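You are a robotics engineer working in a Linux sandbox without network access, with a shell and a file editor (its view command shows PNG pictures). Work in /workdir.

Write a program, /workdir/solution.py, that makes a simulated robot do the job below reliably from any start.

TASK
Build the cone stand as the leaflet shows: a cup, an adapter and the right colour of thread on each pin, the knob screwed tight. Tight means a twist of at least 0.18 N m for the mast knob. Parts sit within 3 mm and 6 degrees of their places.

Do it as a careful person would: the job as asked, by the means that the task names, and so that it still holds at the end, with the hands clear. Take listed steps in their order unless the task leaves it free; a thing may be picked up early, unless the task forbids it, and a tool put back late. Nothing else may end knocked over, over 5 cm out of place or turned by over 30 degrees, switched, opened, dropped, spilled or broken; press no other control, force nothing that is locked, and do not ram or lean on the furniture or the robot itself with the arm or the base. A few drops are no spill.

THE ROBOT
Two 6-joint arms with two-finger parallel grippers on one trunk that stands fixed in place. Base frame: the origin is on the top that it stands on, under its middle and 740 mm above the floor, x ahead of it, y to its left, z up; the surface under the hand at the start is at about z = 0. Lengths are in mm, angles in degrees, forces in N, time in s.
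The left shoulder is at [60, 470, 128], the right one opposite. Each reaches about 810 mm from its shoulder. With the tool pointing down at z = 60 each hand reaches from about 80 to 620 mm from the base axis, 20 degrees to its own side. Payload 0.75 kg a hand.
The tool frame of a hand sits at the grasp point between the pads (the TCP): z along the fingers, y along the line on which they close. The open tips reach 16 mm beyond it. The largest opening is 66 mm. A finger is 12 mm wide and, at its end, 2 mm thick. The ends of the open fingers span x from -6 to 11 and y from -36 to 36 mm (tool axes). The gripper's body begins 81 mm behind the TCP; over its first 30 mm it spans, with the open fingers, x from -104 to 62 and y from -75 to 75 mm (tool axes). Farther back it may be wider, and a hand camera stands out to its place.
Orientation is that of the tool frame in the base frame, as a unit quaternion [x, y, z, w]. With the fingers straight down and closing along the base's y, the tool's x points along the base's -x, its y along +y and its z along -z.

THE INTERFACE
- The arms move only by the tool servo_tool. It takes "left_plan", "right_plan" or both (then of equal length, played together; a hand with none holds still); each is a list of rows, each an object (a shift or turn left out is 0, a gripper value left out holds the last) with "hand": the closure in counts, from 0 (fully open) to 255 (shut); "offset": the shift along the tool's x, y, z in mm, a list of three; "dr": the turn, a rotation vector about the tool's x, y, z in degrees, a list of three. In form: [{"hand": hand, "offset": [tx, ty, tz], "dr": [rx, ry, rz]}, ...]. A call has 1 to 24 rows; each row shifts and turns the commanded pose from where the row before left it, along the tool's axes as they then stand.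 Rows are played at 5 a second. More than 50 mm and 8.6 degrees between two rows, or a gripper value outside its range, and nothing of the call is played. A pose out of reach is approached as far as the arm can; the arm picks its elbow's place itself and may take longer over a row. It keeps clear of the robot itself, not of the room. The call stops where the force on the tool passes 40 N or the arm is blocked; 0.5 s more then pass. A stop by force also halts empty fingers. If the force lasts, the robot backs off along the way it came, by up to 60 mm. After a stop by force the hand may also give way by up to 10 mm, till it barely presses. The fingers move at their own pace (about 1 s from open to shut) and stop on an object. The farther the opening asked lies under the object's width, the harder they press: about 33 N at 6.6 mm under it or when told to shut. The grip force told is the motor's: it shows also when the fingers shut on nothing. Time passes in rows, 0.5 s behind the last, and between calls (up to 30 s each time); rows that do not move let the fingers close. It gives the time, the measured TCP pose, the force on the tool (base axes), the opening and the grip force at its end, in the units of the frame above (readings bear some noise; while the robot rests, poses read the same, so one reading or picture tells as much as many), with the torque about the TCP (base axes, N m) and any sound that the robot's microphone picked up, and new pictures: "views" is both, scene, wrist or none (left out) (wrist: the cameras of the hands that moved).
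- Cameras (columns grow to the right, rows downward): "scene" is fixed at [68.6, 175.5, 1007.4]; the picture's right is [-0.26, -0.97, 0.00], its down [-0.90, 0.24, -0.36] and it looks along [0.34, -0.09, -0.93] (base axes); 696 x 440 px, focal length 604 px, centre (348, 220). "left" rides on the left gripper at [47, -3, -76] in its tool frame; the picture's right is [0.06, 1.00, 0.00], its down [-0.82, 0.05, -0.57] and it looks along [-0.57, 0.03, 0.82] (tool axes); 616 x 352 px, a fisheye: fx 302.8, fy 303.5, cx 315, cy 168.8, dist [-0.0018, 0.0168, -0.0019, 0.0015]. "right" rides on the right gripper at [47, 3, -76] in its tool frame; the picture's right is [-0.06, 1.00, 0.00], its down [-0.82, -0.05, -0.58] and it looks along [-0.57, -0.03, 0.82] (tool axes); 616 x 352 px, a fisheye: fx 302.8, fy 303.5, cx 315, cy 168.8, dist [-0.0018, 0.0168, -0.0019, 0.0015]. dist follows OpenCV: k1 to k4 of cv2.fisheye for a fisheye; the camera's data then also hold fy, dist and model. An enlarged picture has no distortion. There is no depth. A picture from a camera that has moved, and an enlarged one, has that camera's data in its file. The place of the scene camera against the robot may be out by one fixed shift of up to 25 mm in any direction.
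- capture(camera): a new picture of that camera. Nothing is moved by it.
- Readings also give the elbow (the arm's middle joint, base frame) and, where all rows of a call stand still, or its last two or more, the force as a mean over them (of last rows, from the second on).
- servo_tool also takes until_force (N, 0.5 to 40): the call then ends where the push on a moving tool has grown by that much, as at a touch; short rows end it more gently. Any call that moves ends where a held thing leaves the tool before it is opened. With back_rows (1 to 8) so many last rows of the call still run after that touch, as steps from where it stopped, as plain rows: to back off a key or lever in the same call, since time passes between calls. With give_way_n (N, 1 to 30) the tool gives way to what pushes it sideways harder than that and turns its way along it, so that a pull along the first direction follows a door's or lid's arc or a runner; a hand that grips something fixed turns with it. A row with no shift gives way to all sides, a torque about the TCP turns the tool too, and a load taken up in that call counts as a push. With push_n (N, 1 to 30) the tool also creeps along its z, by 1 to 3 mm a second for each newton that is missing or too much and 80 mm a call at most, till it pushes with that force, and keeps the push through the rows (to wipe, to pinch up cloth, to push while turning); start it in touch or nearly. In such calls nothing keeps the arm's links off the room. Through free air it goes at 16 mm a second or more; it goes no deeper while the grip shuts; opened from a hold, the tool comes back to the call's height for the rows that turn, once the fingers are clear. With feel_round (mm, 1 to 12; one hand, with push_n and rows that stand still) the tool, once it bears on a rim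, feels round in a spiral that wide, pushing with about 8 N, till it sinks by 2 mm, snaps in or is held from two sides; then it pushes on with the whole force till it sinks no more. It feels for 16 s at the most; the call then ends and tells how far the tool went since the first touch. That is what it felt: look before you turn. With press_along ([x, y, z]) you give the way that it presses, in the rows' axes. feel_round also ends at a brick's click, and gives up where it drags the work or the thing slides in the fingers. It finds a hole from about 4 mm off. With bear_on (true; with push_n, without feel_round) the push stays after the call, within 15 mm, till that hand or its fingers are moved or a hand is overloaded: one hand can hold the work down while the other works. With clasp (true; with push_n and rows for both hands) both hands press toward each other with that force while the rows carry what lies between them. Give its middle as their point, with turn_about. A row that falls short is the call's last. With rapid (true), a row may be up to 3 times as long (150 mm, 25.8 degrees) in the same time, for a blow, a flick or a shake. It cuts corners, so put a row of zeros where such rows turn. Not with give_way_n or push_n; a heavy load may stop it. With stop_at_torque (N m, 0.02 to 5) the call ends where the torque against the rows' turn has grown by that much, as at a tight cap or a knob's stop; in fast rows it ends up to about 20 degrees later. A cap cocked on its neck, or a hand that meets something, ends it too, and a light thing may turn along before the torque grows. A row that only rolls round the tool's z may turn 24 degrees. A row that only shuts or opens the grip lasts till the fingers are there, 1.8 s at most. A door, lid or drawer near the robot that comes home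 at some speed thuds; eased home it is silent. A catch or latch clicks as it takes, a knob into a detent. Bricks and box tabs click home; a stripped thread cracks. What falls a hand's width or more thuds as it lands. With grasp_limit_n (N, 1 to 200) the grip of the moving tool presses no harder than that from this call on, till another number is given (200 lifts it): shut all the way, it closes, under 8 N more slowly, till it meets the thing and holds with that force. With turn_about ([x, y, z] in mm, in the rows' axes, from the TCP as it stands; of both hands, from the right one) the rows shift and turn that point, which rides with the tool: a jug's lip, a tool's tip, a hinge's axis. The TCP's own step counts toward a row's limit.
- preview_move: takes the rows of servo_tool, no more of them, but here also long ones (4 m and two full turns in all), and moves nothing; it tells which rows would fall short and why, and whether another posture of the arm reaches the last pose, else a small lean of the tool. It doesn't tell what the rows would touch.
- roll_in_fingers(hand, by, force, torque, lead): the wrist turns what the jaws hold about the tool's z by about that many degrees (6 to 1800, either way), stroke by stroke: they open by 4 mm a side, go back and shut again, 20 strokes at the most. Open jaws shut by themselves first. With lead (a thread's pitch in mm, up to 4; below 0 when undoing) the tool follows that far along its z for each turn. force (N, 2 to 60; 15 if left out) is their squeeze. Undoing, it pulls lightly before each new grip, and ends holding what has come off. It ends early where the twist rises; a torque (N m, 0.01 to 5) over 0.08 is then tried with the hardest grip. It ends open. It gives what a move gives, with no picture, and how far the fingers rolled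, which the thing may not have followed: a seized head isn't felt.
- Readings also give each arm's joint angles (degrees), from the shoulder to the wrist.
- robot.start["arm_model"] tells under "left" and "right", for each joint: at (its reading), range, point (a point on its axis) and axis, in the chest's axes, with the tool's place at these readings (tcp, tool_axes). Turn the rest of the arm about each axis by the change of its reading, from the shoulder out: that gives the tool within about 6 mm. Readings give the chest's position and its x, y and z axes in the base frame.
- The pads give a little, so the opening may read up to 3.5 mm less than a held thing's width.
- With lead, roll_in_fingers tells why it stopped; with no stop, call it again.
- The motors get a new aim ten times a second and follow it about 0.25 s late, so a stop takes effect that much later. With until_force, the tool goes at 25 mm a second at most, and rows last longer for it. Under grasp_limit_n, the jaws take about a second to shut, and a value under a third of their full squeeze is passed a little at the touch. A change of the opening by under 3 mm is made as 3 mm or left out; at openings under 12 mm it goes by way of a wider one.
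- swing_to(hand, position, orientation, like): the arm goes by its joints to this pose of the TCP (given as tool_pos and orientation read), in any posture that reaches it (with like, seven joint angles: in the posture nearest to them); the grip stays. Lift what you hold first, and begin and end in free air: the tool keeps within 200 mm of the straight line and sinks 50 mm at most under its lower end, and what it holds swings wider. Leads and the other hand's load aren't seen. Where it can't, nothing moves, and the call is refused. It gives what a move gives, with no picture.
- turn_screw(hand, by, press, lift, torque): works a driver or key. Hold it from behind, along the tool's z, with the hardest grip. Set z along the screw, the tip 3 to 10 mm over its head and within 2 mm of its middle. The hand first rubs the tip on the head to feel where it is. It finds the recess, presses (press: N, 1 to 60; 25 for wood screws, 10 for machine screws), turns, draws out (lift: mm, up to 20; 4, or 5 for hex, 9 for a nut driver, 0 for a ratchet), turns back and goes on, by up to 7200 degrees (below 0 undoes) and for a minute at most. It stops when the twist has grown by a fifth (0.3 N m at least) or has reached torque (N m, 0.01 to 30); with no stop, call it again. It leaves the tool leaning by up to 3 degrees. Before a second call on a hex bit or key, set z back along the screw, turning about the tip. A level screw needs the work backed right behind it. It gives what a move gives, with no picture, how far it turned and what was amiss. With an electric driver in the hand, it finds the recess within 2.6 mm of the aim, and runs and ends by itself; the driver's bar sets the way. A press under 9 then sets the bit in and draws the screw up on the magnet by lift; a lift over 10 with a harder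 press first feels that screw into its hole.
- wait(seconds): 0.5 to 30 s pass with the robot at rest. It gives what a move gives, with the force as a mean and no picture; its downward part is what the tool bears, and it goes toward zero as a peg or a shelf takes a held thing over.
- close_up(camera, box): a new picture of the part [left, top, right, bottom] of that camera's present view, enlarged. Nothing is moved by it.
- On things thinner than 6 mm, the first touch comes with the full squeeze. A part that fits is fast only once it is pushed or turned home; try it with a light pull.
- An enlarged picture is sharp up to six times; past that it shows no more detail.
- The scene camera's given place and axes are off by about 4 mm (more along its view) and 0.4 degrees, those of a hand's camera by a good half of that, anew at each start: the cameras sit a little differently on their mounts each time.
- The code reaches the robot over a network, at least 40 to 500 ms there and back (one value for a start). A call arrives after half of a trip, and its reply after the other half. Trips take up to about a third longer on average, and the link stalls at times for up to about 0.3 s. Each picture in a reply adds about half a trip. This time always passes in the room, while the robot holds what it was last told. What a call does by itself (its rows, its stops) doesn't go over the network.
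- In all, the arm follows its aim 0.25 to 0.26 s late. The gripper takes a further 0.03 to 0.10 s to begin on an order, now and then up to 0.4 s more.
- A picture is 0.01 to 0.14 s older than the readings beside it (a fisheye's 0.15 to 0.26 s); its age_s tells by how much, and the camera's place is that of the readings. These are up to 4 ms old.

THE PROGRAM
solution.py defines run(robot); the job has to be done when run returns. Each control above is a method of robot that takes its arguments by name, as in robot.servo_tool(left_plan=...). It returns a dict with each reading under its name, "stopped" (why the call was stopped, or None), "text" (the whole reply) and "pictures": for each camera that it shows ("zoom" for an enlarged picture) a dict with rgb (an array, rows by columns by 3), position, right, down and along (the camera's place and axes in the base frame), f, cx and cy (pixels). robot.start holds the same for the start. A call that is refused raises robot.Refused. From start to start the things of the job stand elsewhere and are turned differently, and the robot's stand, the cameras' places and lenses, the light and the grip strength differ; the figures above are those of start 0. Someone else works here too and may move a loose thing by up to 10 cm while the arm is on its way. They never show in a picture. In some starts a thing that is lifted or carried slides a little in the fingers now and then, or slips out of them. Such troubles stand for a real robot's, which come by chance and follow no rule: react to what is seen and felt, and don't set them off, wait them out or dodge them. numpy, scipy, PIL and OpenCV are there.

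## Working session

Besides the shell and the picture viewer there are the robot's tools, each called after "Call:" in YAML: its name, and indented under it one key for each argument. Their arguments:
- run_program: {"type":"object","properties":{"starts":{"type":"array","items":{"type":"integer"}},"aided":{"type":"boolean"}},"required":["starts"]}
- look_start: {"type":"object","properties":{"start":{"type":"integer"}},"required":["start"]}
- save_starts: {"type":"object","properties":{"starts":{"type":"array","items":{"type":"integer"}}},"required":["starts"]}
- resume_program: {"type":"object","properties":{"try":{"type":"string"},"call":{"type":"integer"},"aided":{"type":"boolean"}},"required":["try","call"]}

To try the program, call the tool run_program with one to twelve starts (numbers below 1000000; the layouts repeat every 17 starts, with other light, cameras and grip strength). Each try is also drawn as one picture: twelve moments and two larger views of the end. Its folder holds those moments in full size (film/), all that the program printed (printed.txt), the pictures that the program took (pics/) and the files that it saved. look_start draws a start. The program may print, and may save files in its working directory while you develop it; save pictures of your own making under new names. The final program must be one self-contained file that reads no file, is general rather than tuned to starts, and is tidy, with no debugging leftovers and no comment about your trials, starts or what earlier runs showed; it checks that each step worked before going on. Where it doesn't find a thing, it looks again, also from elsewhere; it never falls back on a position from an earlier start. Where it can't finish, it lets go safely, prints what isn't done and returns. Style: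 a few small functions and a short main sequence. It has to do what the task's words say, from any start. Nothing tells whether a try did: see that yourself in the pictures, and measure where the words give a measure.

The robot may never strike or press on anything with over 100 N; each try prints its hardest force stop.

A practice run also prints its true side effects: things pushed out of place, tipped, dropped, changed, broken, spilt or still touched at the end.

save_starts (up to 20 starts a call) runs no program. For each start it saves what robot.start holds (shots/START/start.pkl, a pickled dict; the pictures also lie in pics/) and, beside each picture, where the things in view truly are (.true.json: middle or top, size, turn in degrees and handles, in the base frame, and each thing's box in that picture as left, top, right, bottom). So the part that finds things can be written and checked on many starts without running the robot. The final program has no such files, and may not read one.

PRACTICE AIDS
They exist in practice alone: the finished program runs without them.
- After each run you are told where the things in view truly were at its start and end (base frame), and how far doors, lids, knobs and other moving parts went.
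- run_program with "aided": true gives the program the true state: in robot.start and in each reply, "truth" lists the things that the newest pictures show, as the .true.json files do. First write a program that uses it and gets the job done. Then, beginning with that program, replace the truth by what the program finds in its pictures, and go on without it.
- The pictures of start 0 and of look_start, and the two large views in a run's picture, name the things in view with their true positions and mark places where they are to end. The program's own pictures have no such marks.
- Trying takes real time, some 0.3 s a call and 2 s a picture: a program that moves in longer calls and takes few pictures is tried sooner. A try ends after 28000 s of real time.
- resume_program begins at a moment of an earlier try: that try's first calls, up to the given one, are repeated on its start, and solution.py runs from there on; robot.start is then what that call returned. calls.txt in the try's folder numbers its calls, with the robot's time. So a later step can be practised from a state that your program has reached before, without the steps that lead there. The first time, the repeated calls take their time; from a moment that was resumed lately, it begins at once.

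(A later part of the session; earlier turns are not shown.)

Call:
run_program:
  starts: [0]
  aided: true

```text
start 0: the program ran to its end; ended at 437 s after 204 calls; force stops 0; side effects: none; picture: runs/008_start0/film.png
truly, at the start (base frame, mm): cone stand base middle [377.0, 150.0, 42.0], turned -90.0 degrees; spool cup middle [487.0, 355.0, 14.0], turned 90.0 degrees; cone adapter middle [322.0, 360.0, 26.0], turned 90.0 degrees; red embroidery cone middle [495.0, -225.0, 17.0], turned 168.0 degrees; spool cup middle [405.0, 355.0, 14.0], turned 90.0 degrees; cone adapter middle [254.0, 360.0, 26.0], turned 90.0 degrees; yellow embroidery cone middle [434.0, -40.0, 41.0], turned -78.0 degrees; spool cup middle [487.0, 435.0, 14.0], turned 90.0 degrees; cone adapter middle [322.0, 430.0, 26.0], turned 90.0 degrees; green embroidery cone middle [369.0, -119.0, 41.0], turned -89.0 degrees; spool cup middle [405.0, 435.0, 14.0], turned 90.0 degrees; cone adapter middle [254.0, 430.0, 26.0], turned 90.0 degrees; blue embroidery cone middle [367.0, -55.0, 41.0], turned 90.0 degrees; square mast middle [267.0, 146.0, 24.0], turned 127.0 degrees; thread guide bar middle [487.0, 150.0, 23.0], turned -90.0 degrees; mast knob middle [297.0, -79.0, 16.0], turned 25.0 degrees
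truly, at the end (base frame, mm): cone stand base middle [377.0, 150.0, 42.0], turned -90.0 degrees; spool cup middle [487.0, 355.0, 14.0], turned 90.0 degrees; cone adapter middle [322.0, 360.0, 26.0], turned 90.0 degrees; red embroidery cone middle [495.0, -225.0, 17.0], turned 168.0 degrees; spool cup middle [405.0, 355.0, 14.0], turned 90.0 degrees; cone adapter middle [254.0, 360.0, 26.0], turned 90.0 degrees; yellow embroidery cone middle [434.0, -40.0, 41.0], turned -78.0 degrees; spool cup middle [487.0, 435.0, 14.0], turned 90.0 degrees; cone adapter middle [322.0, 430.0, 26.0], turned 90.0 degrees; green embroidery cone middle [369.0, -119.0, 41.0], turned -89.0 degrees; spool cup middle [405.0, 435.0, 14.0], turned 90.0 degrees; cone adapter middle [254.0, 430.0, 26.0], turned 90.0 degrees; blue embroidery cone middle [367.0, -55.0, 41.0], turned 90.0 degrees; square mast middle [267.0, 146.0, 24.0], turned 127.0 degrees; thread guide bar middle [487.0, 150.0, 23.0], turned -90.0 degrees; mast knob middle [297.0, -79.0, 16.0], turned 25.0 degrees
a [ 47.44   1.93 133.92 179.67  57.19  76.48]
c [ 47.42   1.92 133.92 179.61  57.11 166.52]
b [  47.4     1.94  133.92  179.52   57.17 -103.43]
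d [ 47.43   1.95 133.92 179.59  57.24 -13.47]
a [ 31.07   8.48 115.68 113.22  60.88 121.76]
[-0.7   0.46  0.23 -0.02  0.06 -0.11]
c [  31.06    8.49  115.65  113.13   60.87 -148.18]
[ 2.11 -0.44 -0.1   0.   -0.36  0.32]
b [ 31.05   8.51 115.64 113.11  60.94 -58.18]
[-1.02  0.26 -1.61  0.31  0.39 -0.22]
d [ 31.06   8.51 115.67 113.2   60.96  31.76]
[-0.43 -0.04  2.22 -0.28 -0.14 -0.19]
swing [-0.32  0.98  0.08 -0.11  0.09  0.05]
swing [-1.19  0.02 -0.74  0.09  0.25 -0.  ]
swing [-1.12 -1.11  1.21  0.03  0.13  0.04]
swing [ 0.6  -1.45  1.12 -0.14 -0.    0.01]
swing [ 0.7  -1.59  1.83 -0.01 -0.27 -0.09]
swing [-1.86  0.44  0.5  -0.16  0.26  0.07]
swing [-0.92  2.63  0.69 -0.1   0.13 -0.16]
swing [-0.84 -1.15  0.26 -0.12 -0.09  0.03]
swing [ 1.34 -1.65  0.78 -0.28 -0.04  0.07]
swing [ 0.89 -0.63 -1.39 -0.08 -0.19  0.13]
1 [-0.21 -0.14 -0.84  0.06  0.1   0.  ] [0.7  0.68 1.32 0.19 0.14 0.1 ]
1 [-0.11 -0.45 -0.4  -0.06  0.06 -0.01] [0.47 0.81 1.25 0.21 0.12 0.1 ]
1 [-0.19 -0.44 -0.15 -0.08  0.05 -0.03] [0.72 0.65 0.9  0.16 0.13 0.12]
2 [-0.21 -0.01 -0.36 -0.03  0.07 -0.01] [0.99 0.99 1.53 0.22 0.16 0.11]
2 [-0.1   0.17 -0.14 -0.06  0.08 -0.02] [0.89 0.8  1.34 0.17 0.13 0.11]
2 [-0.24 -0.26 -0.06 -0.03  0.1   0.02] [0.57 0.7  1.45 0.16 0.12 0.12]
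5 [-0.05 -0.19 -0.92  0.02  0.14  0.03] [0.57 1.03 1.26 0.18 0.17 0.06]
5 [ 0.07 -0.21 -0.16 -0.03  0.01  0.06] [0.47 0.81 1.04 0.2  0.16 0.07]
5 [-0.19 -0.09 -0.48  0.02  0.09  0.06] [0.58 0.65 0.99 0.13 0.09 0.07]
[[-0.02  0.    0.25]
 [-0.28 -0.1   0.64]
 [-0.27 -0.13  0.5 ]
 [-0.08 -0.7   0.12]
 [ 0.16 -0.21 -0.05]
 [-0.1   0.    0.18]]
[[-0.77  0.2   0.2   0.08  0.24  0.  ]
 [-0.77  0.    0.4   0.08  0.24  0.  ]
 [-0.37  0.1   0.4   0.08  0.08  0.  ]
 [-0.37  0.    0.5  -0.    0.16  0.  ]
 [-0.27 -0.1   0.7  -0.    0.16  0.  ]
 [-0.27 -0.1   0.8  -0.    0.16  0.  ]
 [-0.27 -0.2   0.9  -0.    0.16  0.  ]
 [-0.37 -0.2   1.   -0.    0.16  0.  ]
 [-0.37 -0.3   1.   -0.    0.16  0.  ]
 [-0.37 -0.3   1.1  -0.08  0.08 -0.  ]
 [-0.37 -0.4   1.2  -0.16  0.   -0.  ]
 [-0.27 -0.4   1.2  -0.16  0.   -0.  ]]
```

```bash
cd /workdir; ls; ls dev src runs; cat src/a_geom.py; cat src/b_arm.py; cat dev/build.sh; cat dev/rec.py
```

```text
__pycache__
dev
pics
runs
shots
solution.py
src
start0
dev:
__pycache__
build.sh
geo.py
gt.py
gt004.pkl
kin.py
mont.py
rec.py
sol.py
t1.py
t2.py
t3.py
t4.py
t5.py
t6.py
x1.py

runs:
002_start10
003_start0
004_start0
005_start0
006_start13
006_start8
007_start0
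008_start0

src:
a_geom.py
b_arm.py
"""Builds the cone stand: cups, adapters, thread cones, mast, guide bar and knob, in the leaflet's order.

Lengths are in mm, poses are 4x4 matrices in the base frame, angles are in degrees unless they are joint angles.
"""
import itertools

import cv2
import numpy as np
from scipy.spatial import ConvexHull
from scipy.spatial.transform import Rotation

X, Y, Z = np.eye(3)
inv = np.linalg.inv
norm = np.linalg.norm


class Trouble(Exception):
    """A step did not work out."""


# ---------------------------------------------------------------- poses

def pose(at=(0, 0, 0), axes=np.eye(3)):
    result = np.eye(4)
    result[:3, :3], result[:3, 3] = axes, at
    return result


def shift(*offset):
    return pose(np.ravel(offset))


def turn(axis, degrees):
    return pose(axes=cv2.Rodrigues(np.asarray(axis, float) * np.radians(degrees))[0])


def apply(frame, points):
    return np.asarray(points, float) @ frame[:3, :3].T + frame[:3, 3]


def nudged(frame, step):
    """The frame shifted by step[:3] and turned about its own origin by the rotation vector step[3:]."""
    return pose(frame[:3, 3] + step[:3], turn(step[3:], 1)[:3, :3] @ frame[:3, :3])


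def gap(start, end):
    """The step that nudges start to end."""
    rotation = Rotation.from_matrix(end[:3, :3] @ start[:3, :3].T)
    return np.r_[end[:3, 3] - start[:3, 3], rotation.as_rotvec(degrees=True)]


def unit(vectors):
    return vectors / (norm(vectors, axis=-1, keepdims=True) + 1e-12)


def heading(vector):
    return np.degrees(np.arctan2(vector[1], vector[0]))


def angle_about(axis, start, end):
    return np.arctan2(np.linalg.det([axis, start, end]), start @ end - (start @ axis) * (end @ axis))


def hand_down(yaw, tilt=0.0):
    """Fingers down and the camera looking toward yaw; tilt swings the fingers that way too."""
    return turn(Z, yaw) @ turn(Y, 180 - tilt)


# ---------------------------------------------------------------- arms

class Chain:
    """Kinematics of one arm, in the terms of its own readings."""
    JOINTS = [0, 1, 3, 4, 5, 6]

    def __init__(self, start, side):
        model = start['arm_model'][side]
        chest = pose(start['chest position'], np.transpose(start['chest axes']))
        self.at = np.radians(model['at'])[self.JOINTS]
        self.low, self.high = np.radians(model['range'])[self.JOINTS].T
        self.points = apply(chest, model['point'])[self.JOINTS]
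        self.axes = unit(np.array(model['axis'])[self.JOINTS] @ chest[:3, :3].T)
        self.tool = chest @ pose(model['tcp'], Rotation.from_matrix(np.transpose(model['tool_axes'])).as_matrix())

    def forward(self, q):
        """The tool's pose, and the joints' places and axes."""
        frame, points, axes = np.eye(4), [], []
        for point, axis, angle in zip(self.points, self.axes, q - self.at):
            points.append(apply(frame, point))
            axes.append(frame[:3, :3] @ axis)
            rotation = cv2.Rodrigues(axis * angle)[0]
            frame = frame @ pose(point - rotation @ point, rotation)
        return frame @ self.tool, np.array(points), np.array(axes)

    def inverse(self, goal):
        """Joint angles with the elbow up and the wrist bent down, or None out of reach."""
        a, shoulder = self.axes, self.points[1]
        upper, fore = self.points[2] - shoulder, self.points[4] - self.points[2]
        motion = goal @ inv(self.tool)
        wrist = apply(motion, self.points[4]) - shoulder
        cosine = (wrist @ wrist - upper @ upper - fore @ fore) / (2 * norm(upper) * norm(fore))
        if abs(cosine) > 1:
            return None
        d, bend = np.zeros(6), angle_about(a[2], upper, fore)
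        spin = lambda j: cv2.Rodrigues(a[j] * d[j])[0]
        d[0] = angle_about(a[0], upper + fore, wrist)
        d[2] = np.sign(bend) * np.arccos(cosine) - bend
        d[1] = angle_about(a[1], upper + spin(2) @ fore, spin(0).T @ wrist)
        rest = (spin(0) @ spin(1) @ spin(2)).T @ motion[:3, :3]
        bend = angle_about(a[4], a[3], a[5])
        d[4] = np.sign(bend) * np.arccos(np.clip(a[3] @ rest @ a[5], -1, 1)) - bend
        d[3] = angle_about(a[3], spin(4) @ a[5], rest @ a[5])
        d[5] = angle_about(a[5], a[4], (spin(3) @ spin(4)).T @ rest @ a[4])
        return (self.at + d + np.pi) % (2 * np.pi) - np.pi

    def load(self, q):
        """The weight's torque on each joint, roughly, in N m."""
        tool, points, axes = self.forward(q)
        knots = np.array([points[1], points[2], points[4], tool[:3, 3]])
        weights = np.array([[1, 1, 1], [1, 1, 1], [0, 1, 1], [0, 0, 1], [0, 0, 1], [0, 0, 0]]) * [0.0128, 0.0128, 0.0088]
        levers = weights @ (knots[1:] + knots[:-1]) / 2 - weights.sum(1)[:, None] * points
        return (np.cross(Z, levers) * axes).sum(1)


class Arm:
    """Moves one arm to true poses, allowing for its calibration, its sag and its joints' friction."""

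    def __init__(self, robot, side):
        self.robot, self.side, self.chain = robot, side, Chain(robot.start, side)
        self.errors = np.zeros(18)  # the stand's place, the joints' zeros, the camera's place
        self.reply = robot.start
        self.nominal_mount = inv(self.read_pose()) @ camera_pose(robot.start['pictures'][side])
        self.aim = None  # the commanded pose, while it is known
        # Each joint rests behind its aim by: a constant + a share of its load + friction against its last motion.
        self.lag = np.array([[0, 0, .27], [0, -.125, .62], [0, -.135, .55], [0, -.3, .2], [0, -.3, .2], [0, 0, .35]])
        self.lag_cov = np.array([np.diag([.01, share ** 2, .01]) for share in (0, .03, .03, .3, .3, 0)])

    def read_pose(self):
        reply, side = self.reply, self.side
        return pose(reply[side + '_tool_pos'], Rotation.from_quat(reply[side + '_orientation']).as_matrix())

    @property
    def q(self):
        return self.chain.inverse(self.read_pose())

    @property
    def width(self):
        return self.reply[self.side + '_grip_width']

    @property
    def stand(self):
        foot = shift(self.chain.points[1])
        return nudged(foot, self.errors[:6]) @ inv(foot)

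    @property
    def mount(self):
        return nudged(self.nominal_mount, self.errors[12:])

    def tool(self, q=None):
        """Where the tool truly is at these readings."""
        return self.stand @ self.chain.forward((self.q if q is None else q) + np.radians(self.errors[6:12]))[0]

    def joints(self, goal):
        """The readings at which the tool truly is at the goal, or None if that is beyond a comfortable reach."""
        q = self.chain.inverse(inv(self.stand) @ goal)
        if q is None:
            return None
        q -= np.radians(self.errors[6:12])
        low = np.maximum(self.chain.low + 0.06, np.radians([-180, -180, 19, -180, 12, -180]))
        return q if (q > low).all() and (q < self.chain.high - 0.06).all() else None

    def call(self, control, **arguments):
        self.reply = getattr(self.robot, control)(**arguments)
        if self.reply['stopped'] or control != 'servo_tool' and control != 'wait':
            self.aim = None
        return self.reply

    def servo(self, rows, **options):
        return self.call('servo_tool', **{self.side + '_plan': rows}, **options)

    def aim_for(self, q, ways):
        lag = (self.lag * np.c_[np.ones(6), self.chain.load(q), ways]).sum(1)
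        return self.chain.forward(q + np.radians(lag))[0]

    def take_aim(self):
        """Makes the commanded pose known, by commanding the one that holds the arm where it is."""
        aim = self.aim_for(self.q, np.zeros(6))
        self.call('swing_to', hand=self.side, position=aim[:3, 3].tolist(), like=self.reply[self.side + '_joint angles'],
                  orientation=Rotation.from_matrix(aim[:3, :3]).as_quat().tolist())
        self.aim = aim

    def play(self, aims):
        """Sends the aims as rows; false if the call was stopped."""
        for first in range(0, len(aims), 24):
            rows = []
            for aim in aims[first:first + 24]:
                step, self.aim = gap(np.eye(4), inv(self.aim) @ aim), aim
                rows.append(dict(offset=step[:3].tolist(), dr=step[3:].tolist()))
            if self.servo(rows)['stopped']:
                return False
        return True

    def follow(self, path, free=True, hold=2):
        """Runs along joint positions, one a row, then eases off the friction so that the arm stays put."""
        if self.aim is None:
            self.take_aim()
        start, ways, aims = self.q, np.zeros(6), []
        last = start.copy()
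        for q in path:
            moving = abs(q - last) > np.radians(0.03)
            ways[moving], last[moving] = np.sign(q - last)[moving], q[moving]
            aims.append(self.aim_for(q, ways))
        if not self.play(aims + aims[-1:] * hold + [self.aim_for(path[-1], np.zeros(6))]):
            return False
        if free:
            self.learn_lag(path[-1], ways, abs(self.q - start) > np.radians(0.5))
        return True

    def learn_lag(self, wanted, ways, moved):
        missing = np.degrees(wanted - self.q)
        for j, terms in enumerate(np.c_[np.ones(6), self.chain.load(wanted), ways]):
            if moved[j] and abs(missing[j]) < 1:
                cov = self.lag_cov[j] + np.diag([4e-4, 0, 1e-4])
                gain = cov @ terms / (terms @ cov @ terms + 0.02)
                self.lag[j] += gain * missing[j]
                self.lag_cov[j] = cov - np.outer(gain, terms @ cov)

    def swing(self, goal):
        """Goes to the goal along a straight line in the joints."""
        start, end = self.q, self.joints(goal)
        if end is None:
            raise Trouble('a pose is out of reach')
        fine = [self.chain.forward(q)[0] for q in np.linspace(start, end, 9)]
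        pace = 8 * max(max(norm(g[:3]) / 36, norm(g[3:]) / 6.5) for g in map(gap, fine, fine[1:]))
        return self.follow([start + (end - start) * share for share in ramp(pace)])

    def slide(self, goal, pace=20, free=True, hold=2):
        """Goes to the goal along a straight line, by at most pace mm a row."""
        start = self.tool()
        step = gap(start, goal)
        path = [self.joints(nudged(start, step * share)) for share in ramp(max(norm(step[:3]) / pace, norm(step[3:]) / 4))]
        if any(q is None for q in path):
            raise Trouble('a pose is out of reach')
        return self.follow(path, free, hold)


def ramp(rows):
    """Shares of a move, at most 1/rows apart, that start and end gently."""
    steps = np.r_[0.5, np.ones(max(0, int(np.ceil(rows - 1.3)))), 0.55, 0.25] if rows > 0.4 else np.ones(1)
    return np.cumsum(steps) / steps.sum()


def camera_pose(picture):
    axes = np.transpose([picture['right'], picture['down'], picture['along']])
    return pose(picture['position'], Rotation.from_matrix(axes).as_matrix())

#!/bin/bash
# build.sh [test file]: solution.py = sources + optional dev main
cd /workdir; cat src/*.py > dev/sol.py
if [ -n "$1" ]; then (cat dev/sol.py; echo "import sys; sys.path.insert(0,'/workdir/dev'); from rec import Rec; np.set_printoptions(precision=2,suppress=True,linewidth=170)"; cat $1) > solution.py; else cp dev/sol.py solution.py; fi
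python3 -m py_compile solution.py
import pickle,time,atexit
class Rec:
    """dev: records all calls and replies"""
    def __init__(s,robot):
        s._r=robot; s.start=robot.start; s.Refused=robot.Refused; s.f=open('rec.pkl','wb'); s.n=0; pickle.dump(('start',{},robot.start),s.f)
    def __getattr__(s,n):
        def f(**k):
            r=getattr(s._r,n)(**k); s.n+=1; s.last=r; pickle.dump((n,k,r),s.f); s.f.flush()
            if r.get('stopped'): print('   [%d %s stopped: %s]'%(s.n,n,r['stopped']))
            return r
        return f
    def note(s,tag,**k): pickle.dump(('note:'+tag,k,None),s.f); s.f.flush()
def read(path):
    L=[]
    with open(path,'rb') as f:
        while True:
            try: L.append(pickle.load(f))
            except EOFError: return L
```

```bash
cd /workdir; cat dev/gt.py; cat dev/geo.py; cat dev/mont.py; ls runs/008_start0 runs/008_start0/pics
```

```text
"""dev: whole-scene edge fit, for measuring part sizes and true camera poses"""
from geo import *
from scipy.optimize import least_squares
from scipy.ndimage import map_coordinates
np.set_printoptions(precision=2,suppress=True,linewidth=170)
LUM=np.array([1,1,1])/3; YEL=np.array([.7,.3,-1]); TEAL=np.array([-1,.6,.4]); ORA=np.array([1,-.5,-.5])
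def line(a,b,out,w,step=4,n=None):
    a,b=np.array(a,float),np.array(b,float); n=n or max(2,int(round(np.linalg.norm(b-a)/step)))
    s=(np.arange(n)+.5)/n; P=a+s[:,None]*(b-a); t=(b-a)/np.linalg.norm(b-a)
    return np.hstack([P,np.tile(np.r_[t,out,w],(n,1))])
def circle(c,r,w,n=24,sgn=1):
    a=np.arange(n)*2*np.pi/n; o=np.c_[np.cos(a),np.sin(a),0*a]
    return np.hstack([np.array(c)+r*o,np.c_[-o[:,1],o[:,0],0*a],o*sgn,np.tile(w,(n,1))])
def rect(x0,x1,y0,y1,z,w,nx,ny,m=1.):
    return np.vstack([line([x0,y0+m,z],[x0,y1-m,z],[-1,0,0],w,n=ny),line([x1,y0+m,z],[x1,y1-m,z],[1,0,0],w,n=ny),line([x0+m,y0,z],[x1-m,y0,z],[0,-1,0],w,n=nx),line([x0+m,y1,z],[x1-m,y1,z],[0,1,0],w,n=nx)])
def box_sil(x0,x1,y0,y1,z0,z1,r,eye,w,nx,ny,m=5):
    E=rect(x0+r,x1-r,y0+r,y1-r,z1-r,w,nx,ny,m)
    near=((eye-E[:,:3])*E[:,6:9]).sum(1)>r
    E[near,2]=z0+r
    n=np.cross(E[:,3:6],E[:,:3]-eye); n/=np.linalg.norm(n,axis=1,keepdims=True); n*=np.sign((n*E[:,6:9]).sum(1))[:,None]
    E[:,:3]+=r*n; E[:,6:9]=n
    return E,near
P0=dict(zt=20.,sx0=-37.5,sx1=-28.5,sl=142.,r=2.5,bw=40.,bl=150.,hz=50.,hh=6.3,bar_z=27.,bar_w=11.,eye1=52.,eye2=114.,eyer=4.5,cup_hz=10.,cup_hr=3.4,cup_r=25.5,cup_z=19.,
   mx0=222.,mx1=522.,my0=-175.,my1=465.,mz=8.,cupdx=0.,cupdy=0.,bardx=0.,bardy=0.)
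def scene(q,eye):
    L=[];lab=[]
    def add(n,E,ok=None):
        E=np.hstack([E,np.ones((len(E),1))])
        if ok is not None: E[:,12]=ok
        L.append(E); lab.extend([n]*len(E))
    add('strip',rect(377+q['sx0'],377+q['sx1'],150-q['sl'],150+q['sl'],q['zt'],np.array([.7,.3,0]),3,60))
    E,near=box_sil(377-q['bw'],377+q['bw'],150-q['bl'],150+q['bl'],8,q['zt'],q['r'],eye,-LUM,14,60); add('plate',E,~near)
    add('hole',rect(377-q['hh'],377+q['hh'],150-q['hh'],150+q['hh'],q['hz'],-LUM,5,5,2))
    bx,by=487+q['bardx'],150+q['bardy']
    E,near=box_sil(bx-q['bar_w'],bx+q['bar_w'],by-129,by+129,18,q['bar_z'],0.01,eye,TEAL,2,50,7); add('bar',E)
    for y in (-q['eye2'],-q['eye1'],q['eye1'],q['eye2']): add('eye',circle([bx,by+y,q['bar_z']],q['eyer'],-TEAL,10))
    for c in [(487,355),(405,355),(487,435),(405,435)]:
        c=np.array(c)+[q['cupdx'],q['cupdy']]
        add('cuphole',circle([*c,q['cup_hz']],q['cup_hr'],-LUM,8))
        E=circle([*c,q['cup_z']],q['cup_r'],LUM,32); add('cup',E,((eye-E[:,:3])*E[:,6:9]).sum(1)<0)
    add('mat',rect(q['mx0'],q['mx1'],q['my0'],q['my1'],q['mz'],-YEL,40,70,12))
    return np.vstack(L),np.array(lab)
FING=np.array([[0,160],[60,158],[218,103],[224,132],[160,352],[0,352]]),np.array([[616,168],[555,165],[408,114],[400,146],[470,352],[616,352]])
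def fmask(pic,base=None,flip=False):
    m=np.ones((352,616),np.uint8)
    for F in FING:
        F=F.copy()
        if flip: F[:,0]=630-F[:,0]
        cv2.fillPoly(m,[F],0)
    return cv2.erode(m,np.ones((9,9),np.uint8))
def to_img(pic,Tc,E):
    Ti=np.linalg.inv(Tc); Pc=ap(Ti,E[:,:3]); u=proj(pic,Pc)
    t=proj(pic,ap(Ti,E[:,:3]+.2*E[:,3:6]))-u; t/=np.linalg.norm(t,axis=1,keepdims=True)+1e-9
    n=np.c_[t[:,1],-t[:,0]]; n*=np.sign(((proj(pic,ap(Ti,E[:,:3]+.2*E[:,6:9]))-u)*n).sum(1))[:,None]
    H,W=pic['rgb'].shape[:2]
    ok=(Pc[:,2]>5)&(u[:,0]>3)&(u[:,0]<W-4)&(u[:,1]>3)&(u[:,1]<H-4)
    if pic.get('mask') is not None: ok[ok]&=pic['mask'][u[ok,1].astype(int),u[ok,0].astype(int)]>0
    return u,n,ok
def search(pic,u,n,w,L,thr=5):
    img=pic['rgb'].astype(np.float32); s=np.arange(-L-2,L+2.01,.5); t=np.c_[-n[:,1],n[:,0]]
    v=0
    for k in (-1.5,0,1.5):
        g=(u+k*t)[:,None]+s[None,:,None]*n[:,None]
        v=v+cv2.remap(img,g[...,0].astype(np.float32),g[...,1].astype(np.float32),cv2.INTER_CUBIC,borderMode=cv2.BORDER_REPLICATE)/3
    v=(v*w[:,None]).sum(-1); d=(v[:,:-4]+v[:,1:-3]-v[:,3:-1]-v[:,4:])/3; s=s[2:-2]
    k=np.argmax((d*np.exp(-.5*(s/L)**2))[:,1:-1],1)+1; i=np.arange(len(k))
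    for _ in range(3): k=np.clip(k+(d[i,k+1]>d[i,k])-(d[i,k-1]>d[i,k])*1,1,len(s)-2)
    a,b,c=d[i,k-1],d[i,k],d[i,k+1]
    return s[k]+.25*(a-c)/np.minimum(a-2*b+c,-1e-6),(b>thr)&(b>=a)&(b>=c)
def moved(T,x): return T@T_of(Rot.from_rotvec(x[:3]).as_matrix(),x[3:6])
def fit_cam(pic,T,q,Ls=(20,12,8,5,3,2),use=None):
    for L in Ls:
        E,lab=scene(q,T[:3,3]); u,n,ok=to_img(pic,T,E); ok&=E[:,12]>0
        if use: ok&=np.isin(lab,use)
        idx=np.where(ok)[0]; s,g=search(pic,u[idx],n[idx],E[idx,9:12],L); idx=idx[g]; m=u[idx]+s[g,None]*n[idx]; nn=n[idx]
        f=lambda x:((proj(pic,ap(np.linalg.inv(moved(T,x)),E[idx,:3]))-m)*nn).sum(1)
        r=least_squares(lambda x:np.r_[f(x),x[:3]*2,x[3:]*.02*L],np.zeros(6),loss='cauchy',f_scale=L/5,x_scale=[.01]*3+[1]*3); res=f(r.x); T=moved(T,r.x)
    return T,dict(idx=idx,m=m,n=nn,res=res,lab=lab[idx],vis=ok.sum())
def draw(pic,T,E,sc=2,col=(255,0,255)):
    im=cv2.resize(pic['rgb'][...,::-1],None,fx=sc,fy=sc,interpolation=cv2.INTER_CUBIC); u,n,ok=to_img(pic,T,E)
    if E.shape[1]>12: ok&=E[:,12]>0
    for p in u[ok]: cv2.circle(im,tuple(int(v) for v in ((p+.5)*sc-.5)*16),16,col,-1,cv2.LINE_AA,4)
    return im
import numpy as np, cv2
from scipy.spatial.transform import Rotation as Rot
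def T_of(R,p):
    T=np.eye(4); T[:3,:3]=R; T[:3,3]=p; return T
def cam_T(pic):
    M=np.array([pic['right'],pic['down'],pic['along']],float).T
    u,_,vt=np.linalg.svd(M); return T_of(u@vt,pic['position'])
def proj(pic,Pc):
    Pc=np.asarray(Pc,float); x,y,z=Pc[...,0],Pc[...,1],Pc[...,2]
    if pic.get('model')=='fisheye':
        r=np.hypot(x,y)+1e-9; th=np.arctan2(r,z); k=pic['dist']; t2=th*th
        s=th*(1+t2*(k[0]+t2*(k[1]+t2*(k[2]+t2*k[3]))))/r
    else: s=1/z
    return np.stack([pic['cx']+pic['f']*x*s,pic['cy']+pic.get('fy',pic['f'])*y*s],-1)
def rays(pic,uv):
    uv=np.asarray(uv,float); x=(uv[...,0]-pic['cx'])/pic['f']; y=(uv[...,1]-pic['cy'])/pic.get('fy',pic['f'])
    if pic.get('model')=='fisheye':
        d=np.hypot(x,y)+1e-9; th=d.copy(); k=pic['dist']
        for _ in range(8):
            t2=th*th; th=d/(1+t2*(k[0]+t2*(k[1]+t2*(k[2]+t2*k[3]))))
        return np.stack([x/d*np.sin(th),y/d*np.sin(th),np.cos(th)],-1)
    v=np.stack([x,y,np.ones_like(x)],-1); return v/np.linalg.norm(v,axis=-1,keepdims=True)
def ap(T,P): return np.asarray(P,float)@T[:3,:3].T+T[:3,3]
def on_z(pic,uv,z,T=None):
    T=cam_T(pic) if T is None else T; d=rays(pic,uv)@T[:3,:3].T
    return T[:3,3]+d*((z-T[2,3])/d[...,2])[...,None]
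def load(f):
    import json
    p=json.load(open(f[:-4]+'.json')); p['rgb']=cv2.imread(f)[...,::-1].copy(); return p
import cv2,sys,numpy as np
out,cols=sys.argv[1],int(sys.argv[2]); fs=sys.argv[3:]
sc=1.0
if fs[0].startswith('s='): sc=float(fs[0][2:]); fs=fs[1:]
ims=[cv2.imread(f) for f in fs]
ims=[cv2.resize(i,None,fx=sc,fy=sc,interpolation=cv2.INTER_AREA if sc<1 else cv2.INTER_CUBIC) for i in ims]
h=max(i.shape[0] for i in ims); w=max(i.shape[1] for i in ims)
rows=(len(ims)+cols-1)//cols
M=np.zeros((rows*h,cols*w,3),np.uint8)
for k,(i,f) in enumerate(zip(ims,fs)):
    cv2.putText(i,f.split('/')[-1][:-4],(3,14),0,0.5,(255,0,255),1)
    M[k//cols*h:k//cols*h+i.shape[0],k%cols*w:k%cols*w+i.shape[1]]=i
cv2.imwrite(out,M)
runs/008_start0:
calls.txt
film
film.png
pics
printed.txt
rec.pkl
solution.py

runs/008_start0/pics:
000_left.json
000_left.png
000_right.json
000_right.png
000_scene.json
000_scene.png
007_zoom.json
007_zoom.png
012_zoom.json
012_zoom.png
014_zoom.json
014_zoom.png
017_zoom.json
017_zoom.png
```

```bash
cd /workdir; python3 dev/mont.py /tmp/m.png 2 runs/008_start0/pics/0{07,12,14,17}_zoom.png; cat dev/x1.py; cat runs/008_start0/printed.txt | tail -20; cat runs/008_start0/calls.txt
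```

```text
def run(robot):
    robot=Rec(robot); L,R=Arm(robot,'left'),Arm(robot,'right'); rng=np.random.default_rng(0)
    R.swing(shift(250,-330,300)@hand_down(30))
    S=robot.start['pictures']['scene']; eye=S['position']; p=np.array([380,120,250.])
    v=unit(p+[-70,70,0]-eye); z=np.array([.7,-.7,0]); z=unit(z-v*(z@v)); w=np.cross(v,z)
    for zz,pp in ((z,p),(unit(np.array([.1,-1,0])-v*(np.array([.1,-1,0])@v)),p+[0,-30,0])):
      w=np.cross(v,zz)
      for name,x in (('a',-w),('c',v),('b',w),('d',-v)):
        G=pose(pp,np.array([x,np.cross(zz,x),zz]).T); q=L.chain.inverse(G); print(name,np.degrees(q))
        if L.joints(G) is None: continue
        L.swing(G); print(gap(G,L.tool()))
        c=apply(inv(camera_pose(S)),pp-zz*90); u=c[:2]/c[2]*S['f']+[S['cx'],S['cy']]
        robot.close_up(camera='scene',box=[int(a) for a in (max(0,u[0]-190),max(0,u[1]-120),u[0]+190,min(440,u[1]+120))])
    for i in range(10):
        G=shift(rng.uniform(250,430),rng.uniform(100,400),rng.uniform(130,250))@hand_down(rng.uniform(-90,20),rng.uniform(-25,25)); L.swing(G); print('swing',gap(G,L.tool()))
    for hold in (1,2,5):
        E=[];E2=[];E3=[]
        for i in range(14):
            G=shift(377,rng.choice([264,202,98,36]),120)@hand_down(-90); L.swing(shift(0,0,30)@G); L.slide(G,hold=hold); E.append(gap(G,L.tool()))
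            L.slide(G,hold=hold); E2.append(gap(G,L.tool()))
            G=shift(0,0,-5)@G; L.slide(G,pace=3,hold=hold); E3.append(gap(G,L.tool()))
        for e in (E,E2,E3): print(hold,np.mean(e,0),np.std(e,0))
    print(L.lag)
    E=[]
    for i in range(12): L.call('wait',seconds=1); E.append(gap(G,L.tool()))
    print(np.array(E))
5 [ 0.07 -0.21 -0.16 -0.03  0.01  0.06] [0.47 0.81 1.04 0.2  0.16 0.07]
5 [-0.19 -0.09 -0.48  0.02  0.09  0.06] [0.58 0.65 0.99 0.13 0.09 0.07]
[[-0.02  0.    0.25]
 [-0.28 -0.1   0.64]
 [-0.27 -0.13  0.5 ]
 [-0.08 -0.7   0.12]
 [ 0.16 -0.21 -0.05]
 [-0.1   0.    0.18]]
[[-0.77  0.2   0.2   0.08  0.24  0.  ]
 [-0.77  0.    0.4   0.08  0.24  0.  ]
 [-0.37  0.1   0.4   0.08  0.08  0.  ]
 [-0.37  0.    0.5  -0.    0.16  0.  ]
 [-0.27 -0.1   0.7  -0.    0.16  0.  ]
 [-0.27 -0.1   0.8  -0.    0.16  0.  ]
 [-0.27 -0.2   0.9  -0.    0.16  0.  ]
 [-0.37 -0.2   1.   -0.    0.16  0.  ]
 [-0.37 -0.3   1.   -0.    0.16  0.  ]
 [-0.37 -0.3   1.1  -0.08  0.08 -0.  ]
 [-0.37 -0.4   1.2  -0.16  0.   -0.  ]
 [-0.27 -0.4   1.2  -0.16  0.   -0.  ]]
1 0.8 s swing_to
2 3.6 s servo_tool
3 4.4 s swing_to
4 9.8 s servo_tool
5 12.6 s servo_tool
6 12.7 s close_up
7 18.1 s servo_tool
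8 23.4 s servo_tool
9 23.5 s close_up
10 27.9 s servo_tool
11 28.0 s close_up
12 32.5 s servo_tool
13 32.5 s close_up
14 38.0 s servo_tool
15 40.2 s servo_tool
16 43.8 s servo_tool
17 47.2 s servo_tool
18 50.6 s servo_tool
19 53.6 s servo_tool
20 57.1 s servo_tool
21 60.1 s servo_tool
22 62.6 s servo_tool
23 66.2 s servo_tool
24 69.0 s servo_tool
25 71.2 s servo_tool
26 73.0 s servo_tool
27 74.2 s servo_tool
28 76.0 s servo_tool
29 78.8 s servo_tool
30 80.7 s servo_tool
31 81.8 s servo_tool
32 83.8 s servo_tool
33 86.5 s servo_tool
34 88.3 s servo_tool
35 89.5 s servo_tool
36 91.3 s servo_tool
37 93.3 s servo_tool
38 95.1 s servo_tool
39 96.3 s servo_tool
40 98.0 s servo_tool
41 101.1 s servo_tool
42 102.9 s servo_tool
43 104.1 s servo_tool
44 105.7 s servo_tool
45 107.5 s servo_tool
46 109.3 s servo_tool
47 110.6 s servo_tool
48 112.2 s servo_tool
49 115.3 s servo_tool
50 117.1 s servo_tool
51 118.3 s servo_tool
52 120.2 s servo_tool
53 122.0 s servo_tool
54 123.8 s servo_tool
55 125.0 s servo_tool
56 126.8 s servo_tool
57 129.4 s servo_tool
58 131.2 s servo_tool
59 132.5 s servo_tool
60 134.3 s servo_tool
61 136.5 s servo_tool
62 138.3 s servo_tool
63 139.5 s servo_tool
64 141.3 s servo_tool
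65 143.6 s servo_tool
66 145.4 s servo_tool
67 146.8 s servo_tool
68 148.6 s servo_tool
69 151.2 s servo_tool
70 153.0 s servo_tool
71 154.4 s servo_tool
72 156.2 s servo_tool
73 159.2 s servo_tool
74 161.0 s servo_tool
75 162.3 s servo_tool
76 163.9 s servo_tool
77 166.5 s servo_tool
78 168.3 s servo_tool
79 169.5 s servo_tool
80 171.3 s servo_tool
81 174.2 s servo_tool
82 176.2 s servo_tool
83 177.6 s servo_tool
84 179.4 s servo_tool
85 181.2 s servo_tool
86 183.3 s servo_tool
87 184.7 s servo_tool
88 186.5 s servo_tool
89 188.5 s servo_tool
90 190.5 s servo_tool
91 191.9 s servo_tool
92 194.0 s servo_tool
93 196.6 s servo_tool
94 198.6 s servo_tool
95 200.0 s servo_tool
96 202.0 s servo_tool
97 205.0 s servo_tool
98 207.0 s servo_tool
99 208.4 s servo_tool
100 210.4 s servo_tool
101 213.4 s servo_tool
102 215.4 s servo_tool
103 216.8 s servo_tool
104 218.8 s servo_tool
105 221.4 s servo_tool
106 223.4 s servo_tool
107 224.9 s servo_tool
108 226.9 s servo_tool
109 229.1 s servo_tool
110 231.1 s servo_tool
111 232.5 s servo_tool
112 234.5 s servo_tool
113 237.3 s servo_tool
114 239.3 s servo_tool
115 240.9 s servo_tool
116 243.0 s servo_tool
117 246.0 s servo_tool
118 248.0 s servo_tool
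119 249.4 s servo_tool
120 251.5 s servo_tool
121 254.6 s servo_tool
122 256.7 s servo_tool
123 258.2 s servo_tool
124 260.0 s servo_tool
125 263.2 s servo_tool
126 265.2 s servo_tool
127 266.7 s servo_tool
128 268.8 s servo_tool
129 271.4 s servo_tool
130 273.4 s servo_tool
131 274.8 s servo_tool
132 276.8 s servo_tool
133 278.6 s servo_tool
134 280.6 s servo_tool
135 282.0 s servo_tool
136 284.0 s servo_tool
137 286.0 s servo_tool
138 288.6 s servo_tool
139 290.6 s servo_tool
140 293.0 s servo_tool
141 295.6 s servo_tool
142 298.2 s servo_tool
143 300.2 s servo_tool
144 302.8 s servo_tool
145 305.6 s servo_tool
146 308.2 s servo_tool
147 310.2 s servo_tool
148 312.8 s servo_tool
149 314.8 s servo_tool
150 317.4 s servo_tool
151 319.4 s servo_tool
152 322.0 s servo_tool
153 324.2 s servo_tool
154 326.8 s servo_tool
155 328.8 s servo_tool
156 331.4 s servo_tool
157 334.4 s servo_tool
158 337.0 s servo_tool
159 339.0 s servo_tool
160 341.6 s servo_tool
161 344.6 s servo_tool
162 347.2 s servo_tool
163 349.2 s servo_tool
164 351.8 s servo_tool
165 353.6 s servo_tool
166 356.2 s servo_tool
167 358.2 s servo_tool
168 360.6 s servo_tool
169 363.6 s servo_tool
170 366.2 s servo_tool
171 368.2 s servo_tool
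172 370.8 s servo_tool
173 372.8 s servo_tool
174 375.4 s servo_tool
175 377.4 s servo_tool
176 380.0 s servo_tool
177 382.2 s servo_tool
178 384.8 s servo_tool
179 386.8 s servo_tool
180 389.2 s servo_tool
181 391.8 s servo_tool
182 394.4 s servo_tool
183 396.5 s servo_tool
184 399.1 s servo_tool
185 401.7 s servo_tool
186 404.3 s servo_tool
187 406.3 s servo_tool
188 408.9 s servo_tool
189 410.7 s servo_tool
190 413.3 s servo_tool
191 415.3 s servo_tool
192 417.9 s servo_tool
193 419.5 s wait
194 421.0 s wait
195 422.6 s wait
196 424.2 s wait
197 425.9 s wait
198 427.5 s wait
199 429.1 s wait
200 430.7 s wait
201 432.2 s wait
202 433.8 s wait
203 435.4 s wait
204 437.0 s wait
```

View /tmp/m.png

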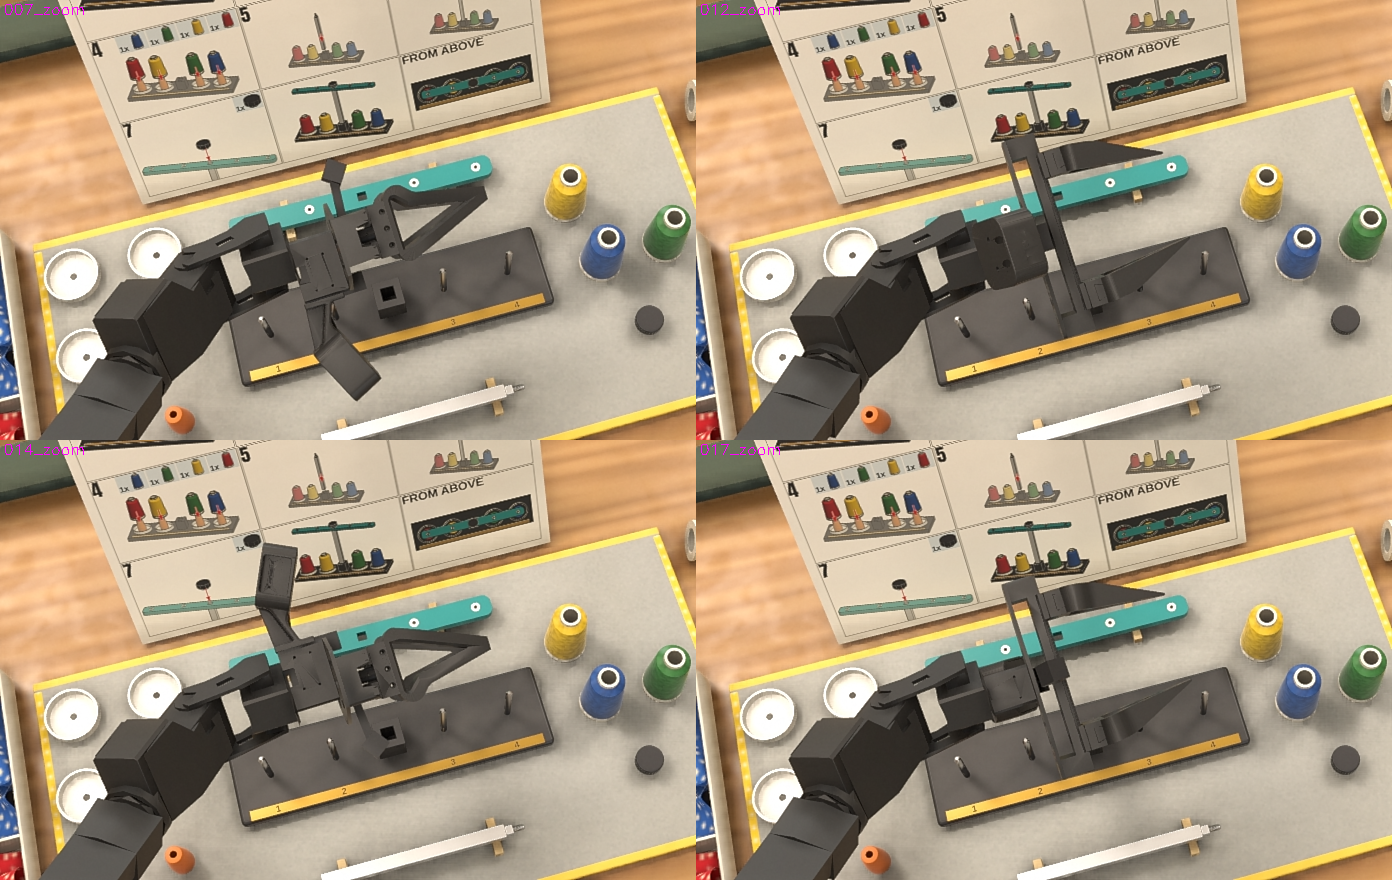

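View /workdir/start0/pics/000_scene.png

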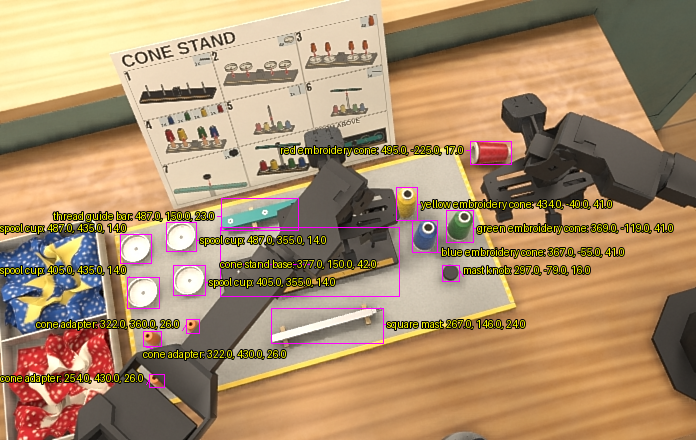

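```bash
cd /workdir; ls runs/005_start0/pics/*zoom.png | wc -l; python3 dev/mont.py /tmp/m.png 5 s=0.6 $(ls runs/005_start0/pics/*zoom.png | head -20); cat runs/005_start0/solution.py | tail -40; cat /tmp/tab.py
```

```text
17
import sys; sys.path.insert(0,'/workdir')
from geo import *
import pickle
def down(yaw=0,pitch=0,roll=0):
    return Rot.from_euler('z',yaw,degrees=True)*Rot.from_quat([0,1,0,0])*Rot.from_euler('yx',[pitch,roll],degrees=True)
def run(robot):
    log=[]
    def view(h,at,yaw,pitch,d,zs,zoom=3):
        R=down(yaw,pitch)
        p=np.array(at)-R.apply([47,0,-76])-R.apply([-0.50,0,0.866])*d
        try: robot.swing_to(hand=h,position=list(p+[0,0,10]),orientation=list(R.as_quat()))
        except robot.Refused as e: print(at,yaw,pitch,e); return
        r=robot.servo_tool(**{h+'_plan':[dict(offset=[0,0,0])]*2},views='wrist'); print(at,p.round(),r[h+'_tool_pos'])
        pic=r['pictures'][h]; r['zooms']=[]
        for z in zs:
            u=proj(pic,ap(np.linalg.inv(cam_T(pic)),z)); w,hh=308/zoom,176/zoom
            r['zooms'].append(robot.close_up(camera=h,box=[int(v) for v in (u[0]-w,u[1]-hh,u[0]+w,u[1]+hh)]))
        log.append(r)
    def up(h,p): robot.swing_to(hand=h,position=p,orientation=[0,1,0,0])
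    up('right',[250,-330,300])
    view('left',[377,150,50],-80,0,170,[[377,150,50],[377,200,60]])
    view('left',[377,200,60],-60,-25,170,[[377,150,50],[377,200,60]])
    view('left',[377,264,60],-60,-25,170,[[377,264,60]])
    up('left',[330,300,200])
    view('left',[267,60,24],-50,0,170,[[267,70,24]],4)
    view('left',[267,240,24],-50,0,170,[[267,230,24]],4)
    view('left',[487,150,24],-70,0,190,[[487,150,24]],4)
    up('left',[330,300,200])
    view('left',[405,355,14],0,0,150,[[405,355,14]],2.5)
    view('left',[405,355,14],0,-25,170,[[405,355,14]],2.5)
    view('left',[322,360,24],0,0,150,[[322,360,24]],3)
    view('left',[322,360,24],0,-30,170,[[322,360,24]],3)
    up('left',[300,350,250])
    view('right',[297,-79,16],50,0,170,[[297,-79,16]],4)
    view('right',[297,-79,16],50,-30,190,[[297,-79,16]],4)
    up('right',[350,-200,200])
    view('right',[369,-119,41],50,-25,190,[[369,-119,41]],2)
    view('right',[495,-225,17],0,0,170,[[495,-225,17]],2)
    view('right',[495,-225,17],-70,-10,170,[[495,-225,17]],2)
    pickle.dump(log,open('log.pkl','wb'))
import json,sys,pickle
from collections import defaultdict
T=defaultdict(list)
for i in map(int,sys.argv[1:]):
    seen={}
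    for c in ('scene','left','right'):
        for t in json.load(open(f'shots/{i}/pics/000_{c}.true.json'))['things']:
            seen[(t['name'],tuple(t['centre']))]=t
    for (n,c),t in seen.items(): T[n].append((i,t))
for n,l in T.items():
    print(n)
    if n in('spool cup','cone adapter'):
        by=defaultdict(list)
        for i,t in l: by[i].append((t['centre'],t['tilt']))
        for i,v in by.items(): print('  ',i,v)
    else:
        for i,t in l: print('  ',i,{k:v for k,v in t.items() if k not in('name','box')})
```

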